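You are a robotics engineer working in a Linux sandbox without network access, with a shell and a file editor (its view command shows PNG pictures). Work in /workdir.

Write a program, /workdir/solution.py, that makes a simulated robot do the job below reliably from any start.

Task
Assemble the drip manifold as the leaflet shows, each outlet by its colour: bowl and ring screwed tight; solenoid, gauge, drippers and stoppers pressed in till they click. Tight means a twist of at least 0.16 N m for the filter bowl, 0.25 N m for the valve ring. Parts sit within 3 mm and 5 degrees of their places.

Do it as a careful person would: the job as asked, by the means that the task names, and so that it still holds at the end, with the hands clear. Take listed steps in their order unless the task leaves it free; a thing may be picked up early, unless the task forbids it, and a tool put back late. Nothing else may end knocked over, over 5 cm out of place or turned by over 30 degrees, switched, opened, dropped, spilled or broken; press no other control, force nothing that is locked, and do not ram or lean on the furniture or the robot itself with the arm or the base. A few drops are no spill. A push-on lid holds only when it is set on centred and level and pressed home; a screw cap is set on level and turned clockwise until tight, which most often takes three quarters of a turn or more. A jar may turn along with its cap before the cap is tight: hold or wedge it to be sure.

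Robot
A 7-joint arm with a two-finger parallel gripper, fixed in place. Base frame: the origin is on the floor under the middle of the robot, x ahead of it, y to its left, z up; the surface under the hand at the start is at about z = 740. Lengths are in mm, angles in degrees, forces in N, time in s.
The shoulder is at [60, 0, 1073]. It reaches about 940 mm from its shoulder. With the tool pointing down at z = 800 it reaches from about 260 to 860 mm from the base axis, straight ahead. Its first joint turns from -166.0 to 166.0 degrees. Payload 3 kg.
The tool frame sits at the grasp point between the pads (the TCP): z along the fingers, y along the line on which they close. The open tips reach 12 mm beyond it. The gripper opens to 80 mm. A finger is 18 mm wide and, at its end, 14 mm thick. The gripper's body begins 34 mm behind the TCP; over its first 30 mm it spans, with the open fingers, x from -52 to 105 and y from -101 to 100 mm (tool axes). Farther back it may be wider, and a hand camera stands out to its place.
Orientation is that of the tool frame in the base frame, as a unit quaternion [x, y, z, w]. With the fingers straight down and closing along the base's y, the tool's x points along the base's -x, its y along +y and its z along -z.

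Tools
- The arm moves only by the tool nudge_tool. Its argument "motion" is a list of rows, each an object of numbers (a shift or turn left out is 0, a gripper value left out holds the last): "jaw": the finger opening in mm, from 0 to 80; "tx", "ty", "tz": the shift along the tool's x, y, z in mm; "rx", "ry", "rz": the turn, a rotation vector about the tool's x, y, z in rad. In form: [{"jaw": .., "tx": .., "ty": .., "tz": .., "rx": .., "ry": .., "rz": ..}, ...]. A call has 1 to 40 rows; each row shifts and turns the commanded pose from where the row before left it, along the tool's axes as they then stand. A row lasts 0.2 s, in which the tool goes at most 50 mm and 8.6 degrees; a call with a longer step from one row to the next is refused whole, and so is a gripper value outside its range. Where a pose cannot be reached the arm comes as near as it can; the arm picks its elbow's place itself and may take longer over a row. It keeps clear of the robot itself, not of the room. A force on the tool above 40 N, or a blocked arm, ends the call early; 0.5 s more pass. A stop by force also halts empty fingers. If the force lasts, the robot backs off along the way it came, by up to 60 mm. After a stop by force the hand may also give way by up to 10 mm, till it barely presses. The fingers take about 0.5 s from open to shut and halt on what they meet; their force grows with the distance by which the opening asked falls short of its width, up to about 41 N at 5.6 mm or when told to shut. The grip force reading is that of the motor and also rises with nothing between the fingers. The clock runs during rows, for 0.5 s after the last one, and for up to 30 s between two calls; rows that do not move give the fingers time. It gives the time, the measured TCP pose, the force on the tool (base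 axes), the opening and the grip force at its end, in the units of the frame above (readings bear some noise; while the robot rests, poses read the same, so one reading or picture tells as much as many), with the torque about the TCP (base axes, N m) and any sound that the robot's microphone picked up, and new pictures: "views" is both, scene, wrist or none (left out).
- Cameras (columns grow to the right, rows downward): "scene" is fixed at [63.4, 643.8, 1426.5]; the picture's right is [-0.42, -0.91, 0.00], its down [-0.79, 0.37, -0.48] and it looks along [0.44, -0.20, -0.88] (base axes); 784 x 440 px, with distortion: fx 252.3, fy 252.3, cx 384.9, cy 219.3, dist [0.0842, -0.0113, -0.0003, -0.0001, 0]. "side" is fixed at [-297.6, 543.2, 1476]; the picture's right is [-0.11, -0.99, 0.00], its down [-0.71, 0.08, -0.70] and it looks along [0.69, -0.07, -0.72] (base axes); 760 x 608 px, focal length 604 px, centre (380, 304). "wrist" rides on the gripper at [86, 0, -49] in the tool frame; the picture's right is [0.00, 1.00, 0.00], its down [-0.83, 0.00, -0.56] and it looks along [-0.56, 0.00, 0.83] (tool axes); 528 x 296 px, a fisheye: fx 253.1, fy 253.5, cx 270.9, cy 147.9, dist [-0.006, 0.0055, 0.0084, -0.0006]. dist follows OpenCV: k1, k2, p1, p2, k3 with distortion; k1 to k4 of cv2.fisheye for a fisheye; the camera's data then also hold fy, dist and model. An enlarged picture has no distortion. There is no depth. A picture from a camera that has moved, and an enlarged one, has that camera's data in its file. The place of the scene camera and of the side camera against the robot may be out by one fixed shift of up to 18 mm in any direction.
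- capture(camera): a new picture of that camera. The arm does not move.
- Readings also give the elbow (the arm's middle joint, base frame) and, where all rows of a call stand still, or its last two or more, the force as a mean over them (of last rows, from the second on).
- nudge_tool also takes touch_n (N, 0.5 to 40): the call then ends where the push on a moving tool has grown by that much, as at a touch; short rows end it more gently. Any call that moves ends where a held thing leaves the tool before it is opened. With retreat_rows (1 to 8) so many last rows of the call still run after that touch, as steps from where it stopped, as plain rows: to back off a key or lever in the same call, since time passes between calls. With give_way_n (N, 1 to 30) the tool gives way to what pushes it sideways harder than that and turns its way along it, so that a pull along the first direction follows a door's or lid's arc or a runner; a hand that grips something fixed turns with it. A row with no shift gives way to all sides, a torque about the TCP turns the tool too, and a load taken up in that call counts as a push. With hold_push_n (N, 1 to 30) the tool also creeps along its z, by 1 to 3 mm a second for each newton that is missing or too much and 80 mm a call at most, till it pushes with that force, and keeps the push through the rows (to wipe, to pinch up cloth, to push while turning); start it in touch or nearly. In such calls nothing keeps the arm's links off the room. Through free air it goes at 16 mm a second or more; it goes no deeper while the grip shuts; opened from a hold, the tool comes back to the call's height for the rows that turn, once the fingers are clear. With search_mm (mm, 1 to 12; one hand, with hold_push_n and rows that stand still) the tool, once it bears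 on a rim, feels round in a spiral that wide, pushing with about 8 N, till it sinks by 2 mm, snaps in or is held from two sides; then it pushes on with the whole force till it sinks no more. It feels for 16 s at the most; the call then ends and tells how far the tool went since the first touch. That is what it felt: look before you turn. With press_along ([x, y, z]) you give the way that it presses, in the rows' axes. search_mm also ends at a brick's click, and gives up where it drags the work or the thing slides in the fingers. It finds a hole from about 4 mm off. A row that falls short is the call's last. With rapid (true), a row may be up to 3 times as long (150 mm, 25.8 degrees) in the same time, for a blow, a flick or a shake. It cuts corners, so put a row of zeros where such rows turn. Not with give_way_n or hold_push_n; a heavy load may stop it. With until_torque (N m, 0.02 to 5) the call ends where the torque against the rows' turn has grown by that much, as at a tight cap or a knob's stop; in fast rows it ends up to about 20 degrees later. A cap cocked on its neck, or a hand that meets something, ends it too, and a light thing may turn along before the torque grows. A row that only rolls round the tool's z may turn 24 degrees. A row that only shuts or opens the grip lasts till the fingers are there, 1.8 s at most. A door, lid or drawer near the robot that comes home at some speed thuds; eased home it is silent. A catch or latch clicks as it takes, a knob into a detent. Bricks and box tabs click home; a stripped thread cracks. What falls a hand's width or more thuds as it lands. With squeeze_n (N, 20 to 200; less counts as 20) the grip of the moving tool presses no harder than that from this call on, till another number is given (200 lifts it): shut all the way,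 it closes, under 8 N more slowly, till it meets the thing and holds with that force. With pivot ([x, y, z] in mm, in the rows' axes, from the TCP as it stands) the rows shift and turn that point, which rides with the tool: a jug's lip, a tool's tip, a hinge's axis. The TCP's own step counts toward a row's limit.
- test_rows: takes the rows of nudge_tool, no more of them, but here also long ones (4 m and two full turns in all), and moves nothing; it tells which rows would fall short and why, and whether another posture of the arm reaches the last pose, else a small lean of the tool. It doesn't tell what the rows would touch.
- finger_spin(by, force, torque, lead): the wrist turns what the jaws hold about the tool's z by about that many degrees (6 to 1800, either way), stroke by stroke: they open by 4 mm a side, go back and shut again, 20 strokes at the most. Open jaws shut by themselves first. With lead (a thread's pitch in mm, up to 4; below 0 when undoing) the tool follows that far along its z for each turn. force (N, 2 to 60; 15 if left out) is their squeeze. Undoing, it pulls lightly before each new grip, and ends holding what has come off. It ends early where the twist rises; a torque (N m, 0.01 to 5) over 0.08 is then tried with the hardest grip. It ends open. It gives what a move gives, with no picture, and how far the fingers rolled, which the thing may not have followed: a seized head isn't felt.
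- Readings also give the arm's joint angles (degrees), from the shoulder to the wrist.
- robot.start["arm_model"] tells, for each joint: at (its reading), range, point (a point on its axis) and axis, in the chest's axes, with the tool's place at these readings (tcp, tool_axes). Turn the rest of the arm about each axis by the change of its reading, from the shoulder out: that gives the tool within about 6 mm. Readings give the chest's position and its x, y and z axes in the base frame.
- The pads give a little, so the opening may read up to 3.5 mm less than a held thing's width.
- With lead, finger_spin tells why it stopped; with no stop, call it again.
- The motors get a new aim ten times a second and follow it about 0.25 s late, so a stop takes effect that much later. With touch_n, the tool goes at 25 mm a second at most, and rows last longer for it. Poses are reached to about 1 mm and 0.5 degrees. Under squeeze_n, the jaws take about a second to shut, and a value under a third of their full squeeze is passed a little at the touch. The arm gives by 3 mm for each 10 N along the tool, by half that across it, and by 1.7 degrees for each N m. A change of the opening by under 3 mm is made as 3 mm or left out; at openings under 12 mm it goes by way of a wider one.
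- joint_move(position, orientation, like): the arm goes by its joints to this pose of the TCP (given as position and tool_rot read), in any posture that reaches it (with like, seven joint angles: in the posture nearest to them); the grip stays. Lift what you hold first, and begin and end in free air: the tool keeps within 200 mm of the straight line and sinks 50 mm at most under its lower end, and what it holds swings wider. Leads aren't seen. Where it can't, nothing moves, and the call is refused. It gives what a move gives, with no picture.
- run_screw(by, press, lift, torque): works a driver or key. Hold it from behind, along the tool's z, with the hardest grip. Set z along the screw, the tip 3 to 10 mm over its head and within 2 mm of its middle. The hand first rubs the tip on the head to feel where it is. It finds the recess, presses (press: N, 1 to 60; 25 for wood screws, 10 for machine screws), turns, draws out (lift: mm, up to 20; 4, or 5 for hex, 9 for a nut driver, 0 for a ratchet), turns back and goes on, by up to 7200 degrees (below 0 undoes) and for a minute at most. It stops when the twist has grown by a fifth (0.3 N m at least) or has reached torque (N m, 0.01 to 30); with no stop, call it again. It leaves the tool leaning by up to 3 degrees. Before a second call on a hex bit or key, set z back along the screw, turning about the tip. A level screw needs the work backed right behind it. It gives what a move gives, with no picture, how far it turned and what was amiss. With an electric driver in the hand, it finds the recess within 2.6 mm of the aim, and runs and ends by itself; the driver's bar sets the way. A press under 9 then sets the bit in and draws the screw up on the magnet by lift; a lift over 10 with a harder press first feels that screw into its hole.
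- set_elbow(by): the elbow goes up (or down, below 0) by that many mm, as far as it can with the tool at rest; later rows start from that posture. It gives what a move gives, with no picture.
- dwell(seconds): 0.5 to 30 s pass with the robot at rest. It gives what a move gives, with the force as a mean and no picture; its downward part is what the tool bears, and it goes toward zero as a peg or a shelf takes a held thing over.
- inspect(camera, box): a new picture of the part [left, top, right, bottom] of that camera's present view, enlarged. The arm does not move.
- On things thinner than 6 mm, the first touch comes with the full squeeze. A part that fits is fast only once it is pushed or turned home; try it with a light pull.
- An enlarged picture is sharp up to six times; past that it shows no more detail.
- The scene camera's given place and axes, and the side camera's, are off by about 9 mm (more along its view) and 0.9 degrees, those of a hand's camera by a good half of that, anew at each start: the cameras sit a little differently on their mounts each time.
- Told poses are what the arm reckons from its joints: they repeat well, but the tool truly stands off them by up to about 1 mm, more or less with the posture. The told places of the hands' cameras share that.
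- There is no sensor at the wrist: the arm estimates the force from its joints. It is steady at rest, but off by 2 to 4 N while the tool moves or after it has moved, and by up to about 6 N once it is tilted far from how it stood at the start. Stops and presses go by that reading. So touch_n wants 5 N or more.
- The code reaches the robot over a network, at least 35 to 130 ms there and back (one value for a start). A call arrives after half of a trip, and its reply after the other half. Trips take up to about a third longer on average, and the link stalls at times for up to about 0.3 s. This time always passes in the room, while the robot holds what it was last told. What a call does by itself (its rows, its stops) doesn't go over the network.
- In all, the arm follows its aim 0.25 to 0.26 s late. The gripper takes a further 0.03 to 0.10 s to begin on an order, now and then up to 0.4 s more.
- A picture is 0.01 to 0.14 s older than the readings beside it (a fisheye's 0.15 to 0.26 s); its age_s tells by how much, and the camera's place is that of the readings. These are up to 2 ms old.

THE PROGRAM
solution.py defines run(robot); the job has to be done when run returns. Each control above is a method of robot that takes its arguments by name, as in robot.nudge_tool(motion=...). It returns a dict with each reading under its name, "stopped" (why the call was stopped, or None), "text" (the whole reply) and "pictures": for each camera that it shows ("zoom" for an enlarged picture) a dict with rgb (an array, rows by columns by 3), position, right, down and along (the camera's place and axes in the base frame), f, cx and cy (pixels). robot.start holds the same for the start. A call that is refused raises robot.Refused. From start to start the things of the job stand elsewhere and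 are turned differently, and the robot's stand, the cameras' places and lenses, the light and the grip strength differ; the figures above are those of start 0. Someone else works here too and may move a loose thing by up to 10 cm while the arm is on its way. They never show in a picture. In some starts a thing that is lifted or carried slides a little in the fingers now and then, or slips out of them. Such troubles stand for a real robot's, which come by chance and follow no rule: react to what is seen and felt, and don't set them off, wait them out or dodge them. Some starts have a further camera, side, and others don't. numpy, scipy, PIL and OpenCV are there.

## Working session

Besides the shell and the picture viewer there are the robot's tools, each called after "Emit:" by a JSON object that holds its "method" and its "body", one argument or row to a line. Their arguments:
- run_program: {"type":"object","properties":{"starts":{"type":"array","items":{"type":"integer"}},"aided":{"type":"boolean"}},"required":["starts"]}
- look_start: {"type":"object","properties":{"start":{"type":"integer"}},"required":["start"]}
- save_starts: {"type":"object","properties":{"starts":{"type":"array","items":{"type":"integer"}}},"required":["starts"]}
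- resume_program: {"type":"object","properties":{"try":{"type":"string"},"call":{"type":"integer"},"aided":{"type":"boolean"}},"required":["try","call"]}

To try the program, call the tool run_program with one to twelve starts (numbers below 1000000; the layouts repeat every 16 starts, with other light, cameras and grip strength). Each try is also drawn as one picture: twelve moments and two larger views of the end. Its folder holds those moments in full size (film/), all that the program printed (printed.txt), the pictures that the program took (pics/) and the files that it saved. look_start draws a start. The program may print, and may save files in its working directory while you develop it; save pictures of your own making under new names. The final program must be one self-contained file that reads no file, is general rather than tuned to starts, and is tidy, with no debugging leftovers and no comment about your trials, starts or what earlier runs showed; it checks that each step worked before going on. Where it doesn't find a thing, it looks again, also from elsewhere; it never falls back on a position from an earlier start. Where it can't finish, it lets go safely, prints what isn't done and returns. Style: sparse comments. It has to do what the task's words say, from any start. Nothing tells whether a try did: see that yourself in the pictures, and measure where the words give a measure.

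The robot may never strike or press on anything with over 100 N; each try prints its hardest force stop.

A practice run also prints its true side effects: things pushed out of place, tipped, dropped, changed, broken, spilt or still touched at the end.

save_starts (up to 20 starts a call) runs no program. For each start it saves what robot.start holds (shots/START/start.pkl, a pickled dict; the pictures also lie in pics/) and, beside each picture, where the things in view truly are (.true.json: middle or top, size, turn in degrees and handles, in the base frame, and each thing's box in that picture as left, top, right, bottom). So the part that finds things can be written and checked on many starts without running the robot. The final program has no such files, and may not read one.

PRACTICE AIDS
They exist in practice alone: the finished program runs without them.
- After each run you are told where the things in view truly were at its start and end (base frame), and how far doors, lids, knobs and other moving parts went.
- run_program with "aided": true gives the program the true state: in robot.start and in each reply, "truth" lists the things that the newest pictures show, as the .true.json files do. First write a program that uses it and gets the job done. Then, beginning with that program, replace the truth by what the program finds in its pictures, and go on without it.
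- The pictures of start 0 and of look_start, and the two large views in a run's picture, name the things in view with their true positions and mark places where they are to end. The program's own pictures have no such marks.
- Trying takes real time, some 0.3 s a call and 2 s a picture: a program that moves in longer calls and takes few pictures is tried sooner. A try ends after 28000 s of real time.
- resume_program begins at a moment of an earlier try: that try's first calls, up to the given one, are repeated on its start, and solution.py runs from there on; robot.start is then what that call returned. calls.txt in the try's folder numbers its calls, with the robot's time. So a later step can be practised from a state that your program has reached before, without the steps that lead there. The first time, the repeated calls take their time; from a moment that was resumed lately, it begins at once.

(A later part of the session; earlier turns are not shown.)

Emit:
{"method": "run_program", "body": {
  "starts": [48,49,50,51,52,53,55,56,57,59,60,62],
  "aided": true
}}

```text
start 48: the program ran to its end; ended at 1390 s after 1124 calls; force stops 0; side effects: none; picture: runs/017_start48/film.png
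truly, at the start (base frame, mm): filter screen middle [369.0, 741.0, 775.0], turned -96.0 degrees; valve diaphragm middle [258.0, 789.0, 749.0], turned 127.0 degrees; diaphragm spring middle [324.0, 711.0, 749.0], turned 100.0 degrees; valve bonnet middle [132.0, 687.0, 756.0], turned 115.0 degrees; filter bowl middle [16.0, 615.0, 763.0], turned -159.0 degrees; valve ring middle [100.0, 559.0, 749.0], turned -71.0 degrees; valve solenoid middle [747.0, 291.0, 753.0], turned -137.0 degrees; pressure gauge middle [688.0, 175.0, 758.0], turned -149.0 degrees; red dripper middle [319.0, 293.0, 750.0], turned -149.0 degrees; blue dripper middle [716.0, 469.0, 750.0], turned -167.0 degrees; black outlet stopper middle [679.0, 91.0, 750.0], turned -105.0 degrees; green dripper middle [497.0, 502.0, 750.0], turned -129.0 degrees; green dripper middle [546.0, 297.0, 750.0], turned -108.0 degrees; red dripper middle [543.0, 552.0, 750.0], turned 100.0 degrees; blue dripper middle [749.0, 397.0, 750.0], turned 85.0 degrees; black outlet stopper middle [575.0, 462.0, 752.0], turned -165.0 degrees
truly, at the end (base frame, mm): filter screen middle [248.0, 600.0, 805.0], turned -98.0 degrees; valve diaphragm middle [304.0, 544.0, 810.0], turned -172.0 degrees; diaphragm spring middle [304.0, 544.0, 814.0], turned 67.0 degrees; valve bonnet middle [303.0, 544.0, 824.0], turned 75.0 degrees; filter bowl middle [248.0, 600.0, 826.0], turned 162.0 degrees; valve ring middle [303.0, 545.0, 807.0], turned -140.0 degrees; valve solenoid middle [303.0, 544.0, 855.0], turned -18.0 degrees; pressure gauge middle [350.0, 498.0, 808.0], turned 86.0 degrees; red dripper middle [374.0, 444.0, 813.0], turned -106.0 degrees; blue dripper middle [461.0, 417.0, 813.0], turned 6.0 degrees; black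 outlet stopper middle [431.0, 387.0, 807.0], turned -81.0 degrees; green dripper middle [404.0, 473.0, 813.0], turned -15.0 degrees; green dripper middle [459.0, 359.0, 813.0], turned -70.0 degrees; red dripper middle [432.0, 445.0, 813.0], turned 8.0 degrees; blue dripper middle [403.0, 415.0, 813.0], turned -22.0 degrees; black outlet stopper middle [489.0, 388.0, 807.0], turned -171.0 degrees

start 49: the program ran to its end; ended at 918 s after 684 calls; force stops 0; side effects: none; picture: runs/017_start49/film.png
truly, at the start (base frame, mm): filter screen middle [510.0, 570.0, 775.0], turned 118.0 degrees; valve diaphragm middle [414.0, 275.0, 749.0], turned -152.0 degrees; diaphragm spring middle [444.0, 188.0, 749.0], turned -28.0 degrees; valve bonnet middle [752.0, 446.0, 756.0], turned 70.0 degrees; filter bowl middle [614.0, 377.0, 763.0], turned 10.0 degrees; valve ring middle [410.0, 390.0, 749.0], turned -33.0 degrees; valve solenoid middle [352.0, -87.0, 753.0], turned -45.0 degrees; pressure gauge middle [330.0, -181.0, 758.0], turned 122.0 degrees; red dripper middle [546.0, -370.0, 750.0], turned -105.0 degrees; blue dripper middle [376.0, -285.0, 750.0], turned -115.0 degrees; black outlet stopper middle [450.0, -52.0, 752.0], turned -175.0 degrees; green dripper middle [662.0, 84.0, 750.0], turned 166.0 degrees; green dripper middle [372.0, 143.0, 750.0], turned 29.0 degrees; red dripper middle [496.0, -430.0, 750.0], turned -139.0 degrees; blue dripper middle [739.0, -175.0, 750.0], turned -94.0 degrees; black outlet stopper middle [349.0, -21.0, 752.0], turned 57.0 degrees
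truly, at the end (base frame, mm): 
Stopped, as the valve ring couldn't be fitted. Not fitted: valve ring, solenoid, gauge, green dripper, red dripper, blue dripper, black stopper, red dripper, blue dripper, black stopper, green dripper.

start 50: the program ran to its end; ended at 1180 s after 1017 calls; force stops 1, the hardest at 40 N; side effects: none; picture: runs/017_start50/film.png
truly, at the start (base frame, mm): filter screen middle [269.0, 697.0, 775.0], turned -35.0 degrees; valve diaphragm middle [187.0, 439.0, 749.0], turned -106.0 degrees; diaphragm spring middle [349.0, 313.0, 749.0], turned 87.0 degrees; valve bonnet middle [209.0, 552.0, 756.0], turned 130.0 degrees; filter bowl middle [257.0, 610.0, 763.0], turned -37.0 degrees; valve ring middle [310.0, 437.0, 749.0], turned -51.0 degrees; valve solenoid middle [809.0, 179.0, 753.0], turned -40.0 degrees; pressure gauge middle [795.0, 78.0, 758.0], turned -132.0 degrees; red dripper middle [873.0, 334.0, 750.0], turned 18.0 degrees; blue dripper middle [831.0, 292.0, 750.0], turned -99.0 degrees; black outlet stopper middle [766.0, 132.0, 752.0], turned -111.0 degrees; green dripper middle [667.0, 400.0, 750.0], turned 24.0 degrees; green dripper middle [457.0, 264.0, 750.0], turned 38.0 degrees; red dripper middle [460.0, 195.0, 750.0], turned -43.0 degrees; blue dripper middle [698.0, 204.0, 750.0], turned -119.0 degrees; black outlet stopper middle [508.0, 284.0, 752.0], turned -166.0 degrees
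truly, at the end (base frame, mm): filter screen middle [353.0, 565.0, 805.0], turned -44.0 degrees; valve diaphragm middle [409.0, 510.0, 810.0], turned -109.0 degrees; diaphragm spring middle [409.0, 510.0, 814.0], turned 116.0 degrees; valve bonnet middle [409.0, 510.0, 824.0], turned 125.0 degrees; filter bowl middle [353.0, 565.0, 826.0], turned -32.0 degrees; valve ring middle [409.0, 510.0, 807.0], turned -103.0 degrees; valve solenoid middle [409.0, 510.0, 855.0], turned -28.0 degrees; pressure gauge middle [456.0, 464.0, 808.0], turned 102.0 degrees; red dripper middle [873.0, 334.0, 750.0], turned 18.0 degrees; blue dripper middle [567.0, 382.0, 813.0], turned -48.0 degrees; black outlet stopper middle [766.0, 132.0, 752.0], turned -111.0 degrees; green dripper middle [667.0, 400.0, 750.0], turned 24.0 degrees; green dripper middle [510.0, 439.0, 813.0], turned -27.0 degrees; red dripper middle [538.0, 411.0, 813.0], turned -36.0 degrees; blue dripper middle [698.0, 204.0, 750.0], turned -119.0 degrees; black outlet stopper middle [595.0, 354.0, 807.0], turned -145.0 degrees
Stopped, as the red dripper couldn't be fitted. Not fitted: red dripper, blue dripper, black stopper, green dripper.

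start 51: the program ran to its end; ended at 241 s after 204 calls; force stops 0; side effects: none; picture: runs/017_start51/film.png
truly, at the start (base frame, mm): filter screen middle [381.0, 286.0, 775.0], turned -74.0 degrees; valve diaphragm middle [384.0, 546.0, 749.0], turned -105.0 degrees; diaphragm spring middle [340.0, 434.0, 749.0], turned -73.0 degrees; valve bonnet middle [438.0, 466.0, 756.0], turned -110.0 degrees; filter bowl middle [547.0, 444.0, 763.0], turned 108.0 degrees; valve ring middle [423.0, 194.0, 749.0], turned 90.0 degrees; valve solenoid middle [698.0, -283.0, 753.0], turned -41.0 degrees; pressure gauge middle [671.0, -379.0, 758.0], turned -12.0 degrees; red dripper middle [661.0, -139.0, 750.0], turned 69.0 degrees; blue dripper middle [378.0, -330.0, 750.0], turned 106.0 degrees; black outlet stopper middle [456.0, 63.0, 752.0], turned -56.0 degrees; green dripper middle [377.0, -112.0, 750.0], turned 10.0 degrees; green dripper middle [430.0, -107.0, 750.0], turned -99.0 degrees; red dripper middle [645.0, -37.0, 750.0], turned 12.0 degrees; blue dripper middle [340.0, -201.0, 750.0], turned -66.0 degrees; black outlet stopper middle [455.0, -352.0, 752.0], turned -111.0 degrees
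truly, at the end (base frame, mm): filter screen middle [562.0, 223.0, 805.0], turned -66.0 degrees; valve diaphragm middle [384.0, 546.0, 749.0], turned -105.0 degrees; diaphragm spring middle [340.0, 434.0, 749.0], turned -73.0 degrees; valve bonnet middle [438.0, 466.0, 756.0], turned -110.0 degrees; filter bowl middle [562.0, 223.0, 826.0], turned 100.0 degrees; valve ring middle [423.0, 194.0, 749.0], turned 90.0 degrees; valve solenoid middle [698.0, -283.0, 753.0], turned -41.0 degrees; pressure gauge middle [671.0, -379.0, 758.0], turned -12.0 degrees; red dripper middle [661.0, -139.0, 750.0], turned 69.0 degrees; blue dripper middle [378.0, -330.0, 750.0], turned 106.0 degrees; black outlet stopper middle [456.0, 63.0, 752.0], turned -56.0 degrees; green dripper middle [377.0, -112.0, 750.0], turned 10.0 degrees; green dripper middle [430.0, -107.0, 750.0], turned -99.0 degrees; red dripper middle [645.0, -37.0, 750.0], turned 12.0 degrees; blue dripper middle [340.0, -201.0, 750.0], turned -66.0 degrees; black outlet stopper middle [455.0, -352.0, 752.0], turned -111.0 degrees
Stopped, as the filter bowl isn't fast. Not fitted: filter bowl, diaphragm, spring, bonnet, valve ring, solenoid, gauge, green dripper, red dripper, blue dripper, black stopper, red dripper, blue dripper, black stopper, green dripper.

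start 52: the program ran to its end; ended at 1156 s after 975 calls; force stops 0; side effects: none; picture: runs/017_start52/film.png
truly, at the start (base frame, mm): filter screen middle [280.0, 816.0, 775.0], turned -38.0 degrees; valve diaphragm middle [232.0, 396.0, 749.0], turned -9.0 degrees; diaphragm spring middle [403.0, 647.0, 749.0], turned -129.0 degrees; valve bonnet middle [328.0, 322.0, 756.0], turned -56.0 degrees; filter bowl middle [398.0, 278.0, 763.0], turned -3.0 degrees; valve ring middle [205.0, 596.0, 749.0], turned 117.0 degrees; valve solenoid middle [705.0, 319.0, 753.0], turned 83.0 degrees; pressure gauge middle [579.0, -8.0, 758.0], turned 65.0 degrees; red dripper middle [541.0, 163.0, 750.0], turned -100.0 degrees; blue dripper middle [479.0, 176.0, 750.0], turned 46.0 degrees; black outlet stopper middle [379.0, 213.0, 752.0], turned 113.0 degrees; green dripper middle [535.0, 37.0, 750.0], turned 104.0 degrees; green dripper middle [825.0, 315.0, 750.0], turned -161.0 degrees; red dripper middle [824.0, 53.0, 750.0], turned -31.0 degrees; blue dripper middle [635.0, 204.0, 750.0], turned -54.0 degrees; black outlet stopper middle [695.0, 137.0, 752.0], turned 122.0 degrees
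truly, at the end (base frame, mm): filter screen middle [353.0, 495.0, 805.0], turned -118.0 degrees; valve diaphragm middle [408.0, 441.0, 810.0], turned -35.0 degrees; diaphragm spring middle [408.0, 441.0, 814.0], turned -119.0 degrees; valve bonnet middle [408.0, 440.0, 824.0], turned -61.0 degrees; filter bowl middle [353.0, 496.0, 826.0], turned 54.0 degrees; valve ring middle [408.0, 441.0, 807.0], turned 84.0 degrees; valve solenoid middle [408.0, 440.0, 855.0], turned 24.0 degrees; pressure gauge middle [455.0, 394.0, 808.0], turned -30.0 degrees; red dripper middle [479.0, 340.0, 813.0], turned -53.0 degrees; blue dripper middle [566.0, 313.0, 813.0], turned -36.0 degrees; black outlet stopper middle [536.0, 283.0, 807.0], turned 94.0 degrees; green dripper middle [509.0, 369.0, 813.0], turned -3.0 degrees; green dripper middle [564.0, 255.0, 813.0], turned -37.0 degrees; red dripper middle [537.0, 341.0, 813.0], turned 6.0 degrees; blue dripper middle [508.0, 311.0, 813.0], turned -69.0 degrees; black outlet stopper middle [594.0, 285.0, 807.0], turned 172.0 degrees

start 53: the program ran to its end; ended at 1041 s after 880 calls; force stops 0; side effects: none; picture: runs/017_start53/film.png
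truly, at the start (base frame, mm): filter screen middle [621.0, 18.0, 775.0], turned 138.0 degrees; valve diaphragm middle [590.0, -174.0, 749.0], turned 104.0 degrees; diaphragm spring middle [695.0, -291.0, 749.0], turned -179.0 degrees; valve bonnet middle [498.0, 6.0, 756.0], turned 94.0 degrees; filter bowl middle [607.0, -358.0, 763.0], turned -100.0 degrees; valve ring middle [816.0, -260.0, 749.0], turned -65.0 degrees; valve solenoid middle [43.0, -467.0, 753.0], turned 20.0 degrees; pressure gauge middle [318.0, -797.0, 758.0], turned 123.0 degrees; red dripper middle [461.0, -442.0, 750.0], turned 63.0 degrees; blue dripper middle [208.0, -291.0, 750.0], turned 33.0 degrees; black outlet stopper middle [238.0, -376.0, 752.0], turned -8.0 degrees; green dripper middle [52.0, -714.0, 750.0], turned -62.0 degrees; green dripper middle [314.0, -706.0, 750.0], turned 6.0 degrees; red dripper middle [-106.0, -620.0, 750.0], turned -151.0 degrees; blue dripper middle [-39.0, -504.0, 750.0], turned 130.0 degrees; black outlet stopper middle [183.0, -603.0, 752.0], turned -55.0 degrees
truly, at the end (base frame, mm): filter screen middle [495.0, -282.0, 805.0], turned 73.0 degrees; valve diaphragm middle [440.0, -337.0, 810.0], turned 64.0 degrees; diaphragm spring middle [440.0, -338.0, 814.0], turned 171.0 degrees; valve bonnet middle [440.0, -338.0, 824.0], turned 64.0 degrees; filter bowl middle [495.0, -282.0, 826.0], turned -70.0 degrees; valve ring middle [440.0, -338.0, 807.0], turned -102.0 degrees; valve solenoid middle [440.0, -338.0, 855.0], turned -164.0 degrees; pressure gauge middle [393.0, -384.0, 808.0], turned -117.0 degrees; red dripper middle [339.0, -409.0, 813.0], turned -167.0 degrees; blue dripper middle [310.0, -437.0, 813.0], turned -174.0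 degrees; black outlet stopper middle [284.0, -524.0, 807.0], turned -58.0 degrees; green dripper middle [254.0, -494.0, 813.0], turned -122.0 degrees; green dripper middle [368.0, -439.0, 813.0], turned -134.0 degrees; red dripper middle [340.0, -467.0, 813.0], turned -107.0 degrees; blue dripper middle [312.0, -495.0, 813.0], turned -40.0 degrees; black outlet stopper middle [282.0, -466.0, 807.0], turned -5.0 degrees

start 55: the program ran to its end; ended at 1104 s after 958 calls; force stops 4, the hardest at 40 N; side effects: none; picture: runs/017_start55/film.png
truly, at the start (base frame, mm): filter screen middle [-2.0, 761.0, 775.0], turned 115.0 degrees; valve diaphragm middle [272.0, 698.0, 749.0], turned -130.0 degrees; diaphragm spring middle [364.0, 277.0, 749.0], turned -102.0 degrees; valve bonnet middle [224.0, 792.0, 756.0], turned -86.0 degrees; filter bowl middle [219.0, 429.0, 763.0], turned 100.0 degrees; valve ring middle [102.0, 512.0, 749.0], turned 112.0 degrees; valve solenoid middle [699.0, 82.0, 753.0], turned 17.0 degrees; pressure gauge middle [420.0, 162.0, 758.0], turned 159.0 degrees; red dripper middle [444.0, 101.0, 750.0], turned -40.0 degrees; blue dripper middle [573.0, 483.0, 750.0], turned -41.0 degrees; black outlet stopper middle [607.0, -23.0, 752.0], turned 41.0 degrees; green dripper middle [315.0, 361.0, 750.0], turned 147.0 degrees; green dripper middle [308.0, 260.0, 750.0], turned 19.0 degrees; red dripper middle [490.0, 59.0, 750.0], turned -8.0 degrees; blue dripper middle [670.0, 169.0, 750.0], turned -5.0 degrees; black outlet stopper middle [422.0, 260.0, 752.0], turned -14.0 degrees
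truly, at the end (base frame, mm): filter screen middle [286.0, 567.0, 805.0], turned 87.0 degrees; valve diaphragm middle [340.0, 510.0, 810.0], turned -164.0 degrees; diaphragm spring middle [341.0, 510.0, 814.0], turned -68.0 degrees; valve bonnet middle [340.0, 511.0, 824.0], turned -87.0 degrees; filter bowl middle [286.0, 567.0, 826.0], turned 95.0 degrees; valve ring middle [340.0, 511.0, 807.0], turned 68.0 degrees; valve solenoid middle [340.0, 511.0, 855.0], turned 13.0 degrees; pressure gauge middle [386.0, 463.0, 808.0], turned 3.0 degrees; red dripper middle [468.0, 409.0, 813.0], turned -4.0 degrees; blue dripper middle [438.0, 380.0, 813.0], turned -76.0 degrees; black outlet stopper middle [524.0, 352.0, 807.0], turned 95.0 degrees; green dripper middle [493.0, 323.0, 813.0], turned 0.0 degrees; green dripper middle [440.0, 438.0, 813.0], turned -8.0 degrees; red dripper middle [410.0, 409.0, 813.0], turned -77.0 degrees; blue dripper middle [496.0, 380.0, 813.0], turned -17.0 degrees; black outlet stopper middle [466.0, 351.0, 807.0], turned -9.0 degrees

start 56: the program ran to its end; ended at 1303 s after 1129 calls; force stops 0; side effects: none; picture: runs/017_start56/film.png
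truly, at the start (base frame, mm): filter screen middle [290.0, 837.0, 775.0], turned -172.0 degrees; valve diaphragm middle [146.0, 526.0, 749.0], turned 96.0 degrees; diaphragm spring middle [148.0, 614.0, 749.0], turned -108.0 degrees; valve bonnet middle [242.0, 613.0, 756.0], turned 38.0 degrees; filter bowl middle [452.0, 742.0, 763.0], turned -163.0 degrees; valve ring middle [285.0, 398.0, 749.0], turned 33.0 degrees; valve solenoid middle [738.0, 417.0, 753.0], turned -92.0 degrees; pressure gauge middle [585.0, 564.0, 758.0], turned -19.0 degrees; red dripper middle [534.0, 323.0, 750.0], turned -151.0 degrees; blue dripper middle [407.0, 429.0, 750.0], turned -154.0 degrees; black outlet stopper middle [861.0, 191.0, 752.0], turned -120.0 degrees; green dripper middle [427.0, 223.0, 750.0], turned 22.0 degrees; green dripper middle [797.0, 49.0, 750.0], turned -170.0 degrees; red dripper middle [803.0, 142.0, 750.0], turned -120.0 degrees; blue dripper middle [643.0, 472.0, 750.0], turned -175.0 degrees; black outlet stopper middle [440.0, 364.0, 752.0], turned 117.0 degrees
truly, at the end (base frame, mm): filter screen middle [389.0, 602.0, 805.0], turned 82.0 degrees; valve diaphragm middle [444.0, 545.0, 810.0], turned 43.0 degrees; diaphragm spring middle [445.0, 545.0, 814.0], turned -143.0 degrees; valve bonnet middle [445.0, 546.0, 824.0], turned 8.0 degrees; filter bowl middle [389.0, 601.0, 826.0], turned 95.0 degrees; valve ring middle [444.0, 546.0, 807.0], turned 21.0 degrees; valve solenoid middle [445.0, 546.0, 855.0], turned -50.0 degrees; pressure gauge middle [491.0, 499.0, 808.0], turned 126.0 degrees; red dripper middle [515.0, 445.0, 813.0], turned -75.0 degrees; blue dripper middle [602.0, 418.0, 813.0], turned -46.0 degrees; black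 outlet stopper middle [572.0, 388.0, 807.0], turned -140.0 degrees; green dripper middle [545.0, 474.0, 813.0], turned -34.0 degrees; green dripper middle [600.0, 360.0, 813.0], turned 0.0 degrees; red dripper middle [573.0, 446.0, 813.0], turned -14.0 degrees; blue dripper middle [544.0, 417.0, 813.0], turned 73.0 degrees; black outlet stopper middle [630.0, 389.0, 807.0], turned 151.0 degrees

start 57: the program ran to its end; ended at 1264 s after 1038 calls; force stops 2, the hardest at 40 N; side effects: none; picture: runs/017_start57/film.png
truly, at the start (base frame, mm): filter screen middle [309.0, 673.0, 775.0], turned 52.0 degrees; valve diaphragm middle [139.0, 756.0, 749.0], turned -38.0 degrees; diaphragm spring middle [-42.0, 797.0, 749.0], turned 36.0 degrees; valve bonnet middle [143.0, 471.0, 756.0], turned -107.0 degrees; filter bowl middle [42.0, 635.0, 763.0], turned -151.0 degrees; valve ring middle [103.0, 564.0, 749.0], turned 38.0 degrees; valve solenoid middle [631.0, 227.0, 753.0], turned -25.0 degrees; pressure gauge middle [570.0, 415.0, 758.0], turned 130.0 degrees; red dripper middle [424.0, 568.0, 750.0], turned -25.0 degrees; blue dripper middle [425.0, 165.0, 750.0], turned -94.0 degrees; black outlet stopper middle [706.0, 119.0, 752.0], turned 55.0 degrees; green dripper middle [478.0, 80.0, 750.0], turned -70.0 degrees; green dripper middle [407.0, 257.0, 750.0], turned -124.0 degrees; red dripper middle [542.0, 80.0, 750.0], turned -169.0 degrees; blue dripper middle [293.0, 335.0, 750.0], turned 164.0 degrees; black outlet stopper middle [260.0, 376.0, 752.0], turned 20.0 degrees
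truly, at the end (base frame, mm): filter screen middle [247.0, 602.0, 805.0], turned 67.0 degrees; valve diaphragm middle [301.0, 546.0, 810.0], turned -52.0 degrees; diaphragm spring middle [301.0, 546.0, 814.0], turned 82.0 degrees; valve bonnet middle [301.0, 547.0, 824.0], turned -152.0 degrees; filter bowl middle [246.0, 602.0, 826.0], turned 180.0 degrees; valve ring middle [301.0, 547.0, 807.0], turned -45.0 degrees; valve solenoid middle [301.0, 547.0, 855.0], turned -52.0 degrees; pressure gauge middle [348.0, 500.0, 808.0], turned 78.0 degrees; red dripper middle [373.0, 446.0, 813.0], turned -53.0 degrees; blue dripper middle [401.0, 418.0, 813.0], turned -40.0 degrees; black outlet stopper middle [488.0, 391.0, 807.0], turned 96.0 degrees; green dripper middle [403.0, 476.0, 813.0], turned 7.0 degrees; green dripper middle [458.0, 361.0, 813.0], turned 178.0 degrees; red dripper middle [431.0, 447.0, 813.0], turned 7.0 degrees; blue dripper middle [459.0, 419.0, 813.0], turned 8.0 degrees; black outlet stopper middle [430.0, 389.0, 807.0], turned -1.0 degrees

start 59: the program ran to its end; ended at 1163 s after 1029 calls; force stops 6, the hardest at 40 N; side effects: none; picture: runs/017_start59/film.png
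truly, at the start (base frame, mm): filter screen middle [567.0, 475.0, 775.0], turned 34.0 degrees; valve diaphragm middle [678.0, 232.0, 749.0], turned 130.0 degrees; diaphragm spring middle [477.0, 243.0, 749.0], turned 172.0 degrees; valve bonnet middle [401.0, 129.0, 756.0], turned -73.0 degrees; filter bowl middle [566.0, 279.0, 763.0], turned -33.0 degrees; valve ring middle [419.0, 400.0, 749.0], turned 162.0 degrees; valve solenoid middle [461.0, -15.0, 753.0], turned -92.0 degrees; pressure gauge middle [713.0, -412.0, 758.0], turned -155.0 degrees; red dripper middle [539.0, -531.0, 750.0], turned -94.0 degrees; blue dripper middle [369.0, -323.0, 750.0], turned 104.0 degrees; black outlet stopper middle [546.0, -260.0, 752.0], turned 66.0 degrees; green dripper middle [345.0, -172.0, 750.0], turned -136.0 degrees; green dripper middle [442.0, -239.0, 750.0], turned 93.0 degrees; red dripper middle [407.0, -68.0, 750.0], turned -145.0 degrees; blue dripper middle [350.0, -249.0, 750.0], turned -135.0 degrees; black outlet stopper middle [340.0, -112.0, 752.0], turned -97.0 degrees
truly, at the end (base frame, mm): filter screen middle [549.0, 148.0, 805.0], turned 8.0 degrees; valve diaphragm middle [549.0, 70.0, 810.0], turned 145.0 degrees; diaphragm spring middle [549.0, 69.0, 814.0], turned 159.0 degrees; valve bonnet middle [550.0, 70.0, 824.0], turned -84.0 degrees; filter bowl middle [548.0, 148.0, 826.0], turned -46.0 degrees; valve ring middle [549.0, 70.0, 807.0], turned 78.0 degrees; valve solenoid middle [550.0, 70.0, 855.0], turned 23.0 degrees; pressure gauge middle [549.0, 4.0, 808.0], turned 66.0 degrees; red dripper middle [571.0, -92.0, 813.0], turned -63.0 degrees; blue dripper middle [571.0, -132.0, 813.0], turned -56.0 degrees; black outlet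 stopper middle [529.0, -132.0, 807.0], turned 125.0 degrees; green dripper middle [570.0, -52.0, 813.0], turned -48.0 degrees; green dripper middle [529.0, -172.0, 813.0], turned -89.0 degrees; red dripper middle [528.0, -52.0, 813.0], turned -122.0 degrees; blue dripper middle [529.0, -92.0, 813.0], turned -108.0 degrees; black outlet stopper middle [571.0, -172.0, 807.0], turned -13.0 degrees

start 60: the program ran to its end; ended at 1201 s after 990 calls; force stops 0; side effects: none; picture: runs/017_start60/film.png
truly, at the start (base frame, mm): filter screen middle [638.0, 262.0, 775.0], turned -40.0 degrees; valve diaphragm middle [441.0, 114.0, 749.0], turned 20.0 degrees; diaphragm spring middle [511.0, 479.0, 749.0], turned 144.0 degrees; valve bonnet middle [476.0, 334.0, 756.0], turned 26.0 degrees; filter bowl middle [767.0, 30.0, 763.0], turned -125.0 degrees; valve ring middle [515.0, 68.0, 749.0], turned 178.0 degrees; valve solenoid middle [714.0, -299.0, 753.0], turned -178.0 degrees; pressure gauge middle [490.0, -458.0, 758.0], turned -14.0 degrees; red dripper middle [576.0, -459.0, 750.0], turned -111.0 degrees; blue dripper middle [769.0, -118.0, 750.0], turned 9.0 degrees; black outlet stopper middle [421.0, -371.0, 752.0], turned 177.0 degrees; green dripper middle [443.0, -228.0, 750.0], turned 48.0 degrees; green dripper middle [426.0, -59.0, 750.0], turned 111.0 degrees; red dripper middle [651.0, -324.0, 750.0], turned -148.0 degrees; blue dripper middle [463.0, -293.0, 750.0], turned -126.0 degrees; black outlet stopper middle [657.0, -409.0, 752.0], turned 33.0 degrees
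truly, at the end (base frame, mm): filter screen middle [648.0, 151.0, 805.0], turned -55.0 degrees; valve diaphragm middle [649.0, 74.0, 810.0], turned -28.0 degrees; diaphragm spring middle [649.0, 74.0, 814.0], turned 88.0 degrees; valve bonnet middle [649.0, 74.0, 824.0], turned -29.0 degrees; filter bowl middle [649.0, 152.0, 826.0], turned -120.0 degrees; valve ring middle [649.0, 74.0, 807.0], turned -153.0 degrees; valve solenoid middle [649.0, 74.0, 855.0], turned 24.0 degrees; pressure gauge middle [649.0, 8.0, 808.0], turned -109.0 degrees; red dripper middle [628.0, -48.0, 813.0], turned -100.0 degrees; blue dripper middle [629.0, -88.0, 813.0], turned -130.0 degrees; black outlet stopper middle [629.0, -128.0, 807.0], turned -110.0 degrees; green dripper middle [670.0, -48.0, 813.0], turned -51.0 degrees; green dripper middle [629.0, -168.0, 813.0], turned -97.0 degrees; red dripper middle [671.0, -88.0, 813.0], turned -39.0 degrees; blue dripper middle [671.0, -128.0, 813.0], turned -91.0 degrees; black outlet stopper middle [671.0, -168.0, 807.0], turned 73.0 degrees

start 62: the program ran to its end; ended at 1130 s after 941 calls; force stops 0; side effects: none; picture: runs/017_start62/film.png
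truly, at the start (base frame, mm): filter screen middle [104.0, 763.0, 775.0], turned 113.0 degrees; valve diaphragm middle [-153.0, 646.0, 749.0], turned -154.0 degrees; diaphragm spring middle [164.0, 628.0, 749.0], turned 92.0 degrees; valve bonnet middle [26.0, 548.0, 756.0], turned -126.0 degrees; filter bowl middle [142.0, 343.0, 763.0], turned -161.0 degrees; valve ring middle [63.0, 421.0, 749.0], turned 102.0 degrees; valve solenoid middle [629.0, 159.0, 753.0], turned -159.0 degrees; pressure gauge middle [605.0, 395.0, 758.0], turned 140.0 degrees; red dripper middle [530.0, 436.0, 750.0], turned -115.0 degrees; blue dripper middle [650.0, 52.0, 750.0], turned 62.0 degrees; black outlet stopper middle [732.0, 158.0, 752.0], turned -23.0 degrees; green dripper middle [391.0, 240.0, 750.0], turned -73.0 degrees; green dripper middle [297.0, 246.0, 750.0], turned 180.0 degrees; red dripper middle [347.0, 130.0, 750.0], turned 156.0 degrees; blue dripper middle [760.0, 235.0, 750.0], turned 10.0 degrees; black outlet stopper middle [234.0, 395.0, 752.0], turned 20.0 degrees
truly, at the end (base frame, mm): filter screen middle [248.0, 529.0, 805.0], turned 88.0 degrees; valve diaphragm middle [303.0, 474.0, 810.0], turned 126.0 degrees; diaphragm spring middle [304.0, 475.0, 814.0], turned 77.0 degrees; valve bonnet middle [303.0, 474.0, 824.0], turned 174.0 degrees; filter bowl middle [248.0, 530.0, 826.0], turned 153.0 degrees; valve ring middle [303.0, 475.0, 807.0], turned 55.0 degrees; valve solenoid middle [303.0, 474.0, 855.0], turned -62.0 degrees; pressure gauge middle [349.0, 428.0, 808.0], turned 59.0 degrees; red dripper middle [374.0, 374.0, 813.0], turned -66.0 degrees; blue dripper middle [402.0, 345.0, 813.0], turned -73.0 degrees; black outlet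 stopper middle [431.0, 317.0, 807.0], turned -14.0 degrees; green dripper middle [459.0, 289.0, 813.0], turned 156.0 degrees; green dripper middle [404.0, 403.0, 813.0], turned -8.0 degrees; red dripper middle [432.0, 375.0, 813.0], turned -17.0 degrees; blue dripper middle [460.0, 347.0, 813.0], turned 8.0 degrees; black outlet stopper middle [489.0, 318.0, 807.0], turned -31.0 degrees
```

```bash
cd /workdir/runs; for d in 017_*; do echo "## $d $(tail -1 $d/log.txt)"; grep -E "^==|TROUBLE|LOST|SEARCH|found|TAMP|refused|CALL" $d/log.txt | grep -v "went since" | awk '/^==/{h=$2" "$3; next} {if(h!=""){printf "  [%s]\n",h; h=""}; print substr($0,1,110)}' | sed 's/  */ /g' | sed 's/ t [0-9.]*$//' | uniq -c | sed 's/^ *1 //' | head -34; done
```

```text
## 017_start48 END t 1389.8 pics 240 cpu 95 fitted 16
 [spring t]
      2  TROUBLE the spring isn't where it was
 [blue dripper]
 TROUBLE the blue dripper isn't where it was
 SEARCH 13.0
 found [-1.5 -0.1 4.4] [-1.5 -0.2 4.4]
 [blue dripper]
 SEARCH 7.6
 found [-1.4 -1.4 0.1] [ 1. -1.8 0.1]
 [green dripper]
 refused 3 [ 23. 16. 4. 145. 80. 44. 27.] [ 24. 22. 5. 115. 41. 71. -139.]
## 017_start49 END t 918.1 pics 147 cpu 56 fitted 5
 [valve ring]
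 CALL j 0 t341.2; p: [410.8, 389.3, 852.0]; force: [0.0, 0.3, 0.8]; moment: [0.09, 0.04, 0.07]; width: 0.0;
 TROUBLE the arm didn't get there: the held thing left the tool; the commanded pose is now the measured one t
 LOST at [-400.5 -139.7 112.1]
 TROUBLE the port isn't where it was
 SEARCH 13.0
 found [-1.3 7.3 13.1] [-6.9 -2.7 13.1]
 TROUBLE the valve ring doesn't go in
 SEARCH 13.3
 found [-5.2 -3.1 13.3] [ 1.4 -5.9 13.3]
 TROUBLE the valve ring doesn't go in
 SEARCH 14.3
 found [-3.9 -1.9 13. ] [-1.7 -4. 13. ]
 TROUBLE the valve ring doesn't go in
 SEARCH 14.4
 found [-1.3 -1.4 13.3] [ 0.1 1.9 13.3]
 TROUBLE the valve ring doesn't go in
 SEARCH 14.2
 found [-4.4 2.2 14.2] [ 3.5 3.4 14.2]
 TROUBLE the valve ring doesn't go in
 SEARCH 14.3
 found [-1.3 -4.7 14. ] [-4.9 0.4 14. ]
 TROUBLE the valve ring doesn't go in
 SEARCH 17.6
 found [-4.7 -1.1 17. ] [-4.3 2.2 17. ]
 TROUBLE the valve ring doesn't go in
 SEARCH 17.0
 found [-1. 5.9 16.3] [-4.6 3.8 16.3]
 TROUBLE the valve ring doesn't go in
## 017_start50 END t 1180.3 pics 280 cpu 101 fitted 12
 [red dripper]
 CALL n 1 t695.0; p: [457.8, 193.1, 754.6]; force: [0.3, 2.0, -1.8]; mf: [-2.49, 3.14, 5.02]; moment: [-0.2
 [red dripper]
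     20  TROUBLE the red dripper lies where the hand can't take it
## 017_start51 END t 240.5 pics 62 cpu 16 fitted 1
 [filter bowl]
 CALL n 30 t235.4; p: [549.8, 251.5, 837.7]; force: [0.2, 2.6, 0.3]; moment: [-0.07, -0.11, 0.06]; width: 0
 TROUBLE the turning was stopped: stopped in row 13: the held thing left the tool; the commanded pose is now 
## 017_start52 END t 1155.9 pics 198 cpu 71 fitted 16
 [filter bowl]
 TROUBLE the filter bowl isn't where it was
 [blue dripper]
 refused 3 [ 22. 9. 2. 146. 135. 18. 27.] [ 15. 37. 5. 93. 36. 85. -140.]
 [red dripper]
 refused 3 [ 9. 17. 6. 144. 90. 40. 27.] [ 28. 15. 0. 128. 60. 54. -132.]
 [blue dripper]
 refused 3 [ 8. 22. 3. 135. 60. 52. 29.] [ 25. 14. 0. 129. 65. 50. -130.]
## 017_start53 END t 1041.1 pics 184 cpu 65 fitted 16
 [green dripper]
 TROUBLE the green dripper isn't where it was
 [blue dripper]
 refused 3 [-70. 11. -10. 154. 57. 54. 17.] [ -72. 15. 0. 134. 65. 51. -139.]
## 017_start55 END t 1104.4 pics 197 cpu 72 fitted 16
 [red dripper]
 CALL n 2 t630.0; p: [441.9, 99.1, 755.0]; force: [-2.2, -0.5, 0.0]; moment: [0.03, -0.28, -0.02]; width: 3
 TROUBLE the hand didn't get there: stopped in row 2: the force on the tool passed its limit at 40 N (the rea
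 CALL n 1 t641.4; p: [442.4, 99.1, 755.2]; force: [-2.8, -1.8, 0.3]; moment: [0.05, -0.38, 0.07]; width: 32
 TROUBLE the hand didn't get there: stopped in row 1: the force on the tool passed its limit at 40 N (the rea
 [blue dripper]
 CALL n 1 t734.0; p: [671.9, 57.0, 754.8]; force: [-3.6, 0.3, -1.5]; moment: [0.13, -0.43, -0.14]; width: 3
 TROUBLE the hand didn't get there: stopped in row 1: the force on the tool passed its limit at 40 N (the rea
 [red dripper]
 refused 3 [ -7. 17. 3. 143. 75. 46. 27.] [ 40. 12. 0. 133. 70. 46. -130.]
 [green dripper]
 CALL n 1 t1050.4; p: [277.3, 334.8, 755.0]; force: [-2.2, 0.2, 0.0]; mf: [-3.16, -1.15, 7.9]; moment: [0.0
 TROUBLE the fingers didn't close on the green dripper
 refused 3 [ 41. 5. 5. 155. 87. 42. 29.] [ 19. 21. 5. 112. 37. 76. -138.]
## 017_start56 END t 1303.4 pics 244 cpu 108 fitted 16
 [red dripper]
 TROUBLE something is in the way of the red dripper
 [red dripper]
 refused 3 [ 20. 22. 7. 136. 87. 38. 33.] [ 35. 26. 0. 111. 60. 52. -123.]
 [blue dripper]
      2  TROUBLE the blue dripper lies where the hand can't take it
 [green dripper]
 TROUBLE something is in the way of the green dripper
## 017_start57 END t 1263.8 pics 219 cpu 83 fitted 16
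 [bonnet t]
 TROUBLE the port isn't where it was
 [valve ring]
      2  TROUBLE the port isn't where it was
 [green dripper]
 CALL n 1 t717.8; p: [475.8, 82.5, 755.3]; force: [-0.3, 1.9, 0.3]; mf: [-1.03, 1.16, 4.68]; moment: [-0.35
 TROUBLE the fingers didn't close on the green dripper
 SEARCH 9.9
 found [-0.9 -0.7 1. ] [-0.9 -0.8 1. ]
 [blue dripper]
 CALL n 1 t841.7; p: [292.7, 333.3, 755.2]; force: [3.8, 3.0, 1.3]; moment: [-0.15, 0.21, 0.3]; width: 32.9
 TROUBLE the hand didn't get there: stopped in row 1: the force on the tool passed its limit at 40 N (the rea
 SEARCH 11.0
 found [-1.8 -0.4 1.5] [-1.7 -0.6 1.5]
 [black stopper]
 SEARCH 8.7
 found [-1.3 -0.6 0.5] [-1.2 -0.7 0.5]
 [black stopper]
 SEARCH 8.4
 found [-0. -0.9 0.7] [ 0.1 -0.9 0.7]
 [green dripper]
 refused 3 [ 38. 2. 6. 158. 129. 30. 22.] [ 25. 27. 5. 115. 41. 67. -141.]
## 017_start59 END t 1162.5 pics 231 cpu 77 fitted 16
 [red dripper]
 CALL n 2 t643.9; p: [405.4, -67.4, 755.2]; force: [-1.3, -0.4, 1.2]; moment: [0.14, -0.13, -0.08]; width: 
 TROUBLE the hand didn't get there: stopped in row 2: the force on the tool passed its limit at 40 N (the rea
 SEARCH 10.7
 found [-0.9 0.9 1.5] [-1.3 -0.1 1.5]
 [black stopper]
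 TROUBLE the black stopper isn't where it was
 [red dripper]
 CALL n 1 t829.4; p: [405.7, -67.2, 755.2]; force: [-1.9, 0.4, 0.6]; moment: [-0.21, -0.28, -0.14]; width: 
 TROUBLE the hand didn't get there: stopped in row 1: the force on the tool passed its limit at 40 N (the rea
 CALL n 1 t840.8; p: [406.3, -66.3, 754.9]; force: [-0.6, -0.8, 0.2]; moment: [-0.06, -0.21, -0.1]; width: 
 TROUBLE the hand didn't get there: stopped in row 1: the force on the tool passed its limit at 40 N (the rea
 CALL n 2 t852.2; p: [405.5, -66.7, 755.0]; force: [-0.9, -1.9, 2.2]; moment: [0.11, -0.08, -0.04]; width: 
 TROUBLE the hand didn't get there: stopped in row 2: the force on the tool passed its limit at 40 N (the rea
 SEARCH 11.2
 found [0.2 1.9 1.5] [-1.9 -0.5 1.5]
 [black stopper]
 CALL n 2 t1028.5; p: [421.3, -149.1, 755.5]; force: [-2.0, -0.4, 0.0]; moment: [-0.08, -0.31, 0.05]; width
 TROUBLE the hand didn't get there: stopped in row 2: the force on the tool passed its limit at 40 N (the rea
 [green dripper]
 CALL n 1 t1125.2; p: [416.5, -157.2, 755.2]; force: [-0.8, 0.9, 1.1]; mf: [-0.2, -0.86, 6.6]; moment: [-0.
## 017_start60 END t 1200.5 pics 214 cpu 75 fitted 16
 [red dripper]
 TROUBLE something is in the way of the red dripper
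## 017_start62 END t 1130.1 pics 198 cpu 73 fitted 16
 [blue dripper]
 SEARCH 11.2
 found [-3. 1. 1.5] [-3.1 0.7 1.5]
 [blue dripper]
 refused 3 [ -6. 31. 5. 121. 82. 38. 43.] [ 35. 4. 1. 143. 76. 43. -133.]
 [black stopper]
 TROUBLE the black stopper isn't where it was
 [green dripper]
 CALL n 4 t1041.9; p: [390.7, 238.4, 812.8]; force: [1.6, -1.4, -2.3]; moment: [0.5, -0.16, -0.13]; width: 
 TROUBLE the hand didn't get there: stopped in row 4: the held thing left the tool; the commanded pose is now
 LOST at [ 47.4 -104.5 72.8]
 refused 3 [ 27. 11. -4. 155. 93. 43. 21.] [ 18. 18. 5. 121. 37. 72. -144.]
```

```bash
cd /workdir/runs; grep -h "^leaflet" 017_*/log.txt | cut -d' ' -f2- | sed 's/.*\] 0\.\(..\)[0-9]* /\1 /' | sort | uniq -c | tr -d "'," | head -20; grep -v learn 017_start51/log.txt | tail -12 | cut -c1-420; echo; grep -v learn 017_start49/log.txt | grep -A16 "== valve ring" | cut -c1-260; grep -h -A3 LOST 017_start49/log.txt 017_start62/log.txt | cut -c1-200
```

```text
      2 67 [green red blue black red blue black green]
      1 68 None
      2 69 [green red blue black red blue black green]
      1 73 [green red blue black red blue black green]
      1 81 [green red blue black red blue black green]
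      2 82 [green red blue black red blue black green]
      1 83 [green red blue black red blue black green]
      1 87 [green red blue black red blue black green]
      1 89 [green red blue black red blue black green]
      1 93 [green red blue black red blue black green]
   turned 1066 left 1.8 False [ 1.3 -2.2  0.9] 0.1 43.2
   turned 1082 left 1.8 True [0.  2.6 0.2] -0.15 42.9
   twists [0.16, 0.19, 0.76]
   turned 1310 left 1.9 False [-0.2  4.7 -0.2] 0.32 42.9
   turned 1312 left 2.7 True [-1.1 -0.5  1.8] -0.11 42.9
   twists [0.26, 0.19, 0.21]
   turned 1321 left 2.7 True [0.2 0.6 0.9] -0.17 42.9
   twists [0.19, 0.14, 0.69]
    CALL n 30 t235.4; p: [549.8, 251.5, 837.7]; force: [0.2, 2.6, 0.3]; moment: [-0.07, -0.11, 0.06]; width: 0.0; g: 24.8 | stopped in row 13: the held thing left the tool; the commanded pose is now the measured one
  TROUBLE the turning was stopped: stopped in row 13: the held thing left the tool; the commanded pose is now the measured one t 235.4
  home? [ 0.3  0.1 -0.1] tilt 0.3 score 0.23 agree 0.33 61
END t 240.5 pics 62 cpu 16 fitted 1

== valve ring t 325.6
 pick valve ring [-400.1 -139.9    9. ] tilt 0 pitch 0 cost 0.1 t 325.6
  seen [0.1 0.9 0.2] 0.7
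  in hand [-0.   0.  17.5] off -0.3 score 0.83 agree 0.81 w 58.6 89
    CALL j 0 t341.2; p: [410.8, 389.3, 852.0]; force: [0.0, 0.3, 0.8]; moment: [0.09, 0.04, 0.07]; width: 0.0; g: 28.4 | the held thing left the tool; the commanded pose is now the measured one
  TROUBLE the arm didn't get there: the held thing left the tool; the commanded pose is now the measured one t 341.2
  LOST at [-400.5 -139.7  112.1]
 pick valve ring [-410.4  -87.1    9. ] tilt 0 pitch 0 cost 0.1 t 351.4
  seen [-0.3  0.7  0. ] 0.3
  in hand [-0.4  0.  17.8] off -1.8 score 0.35 agree 0.50 w 59.2 96
  track [-6.6 -0.4 -2. ] score 0.44/0.07 n357 97
  port [ 2.9 -0.2 -0. ] score 0.28 8 1 98
realign [ 1.1 -0.3  0. ] 0.0017046550355530599 0.6420769161648221 185 99
  TROUBLE the port isn't where it was t 374.0
  track [-7.3  0.  -0.2] score 0.44/0.08 n357 100
  port [ 2.2  0.  -0. ] score 0.38 14 1 101
  aim yaw -10 cost 0.7 lift 0 [ 17.   9.   3. 132.  -4.  40. -57.]
  LOST at [-400.5 -139.7  112.1]
    learn [-410.  -87.] [('valve ring', 0, np.float64(0.66)), ('valve ring', 89, np.float64(0.39))] 91
    learn [-512. -287.] [('valve ring', 90, np.float64(0.0)), ('valve ring', 90, np.float64(0.0)), ('black stopper', 90, np.float64(0.03)), ('black stopper', 0, np.float64(0.0))] 93
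 pick valve ring [-410.4  -87.1    9. ] tilt 0 pitch 0 cost 0.1 t 351.4
--
  LOST at [  47.4 -104.5   72.8]
    learn [ 125. -143.] [('green dripper', 90, np.float64(0.76)), ('green dripper', 90, np.float64(0.64))] 184
 pick green dripper [ 126.7 -143.3   10. ] tilt 90 pitch 0 cost 5.4 t 1052.6
    learn [ 209. -278.] [] 187
```

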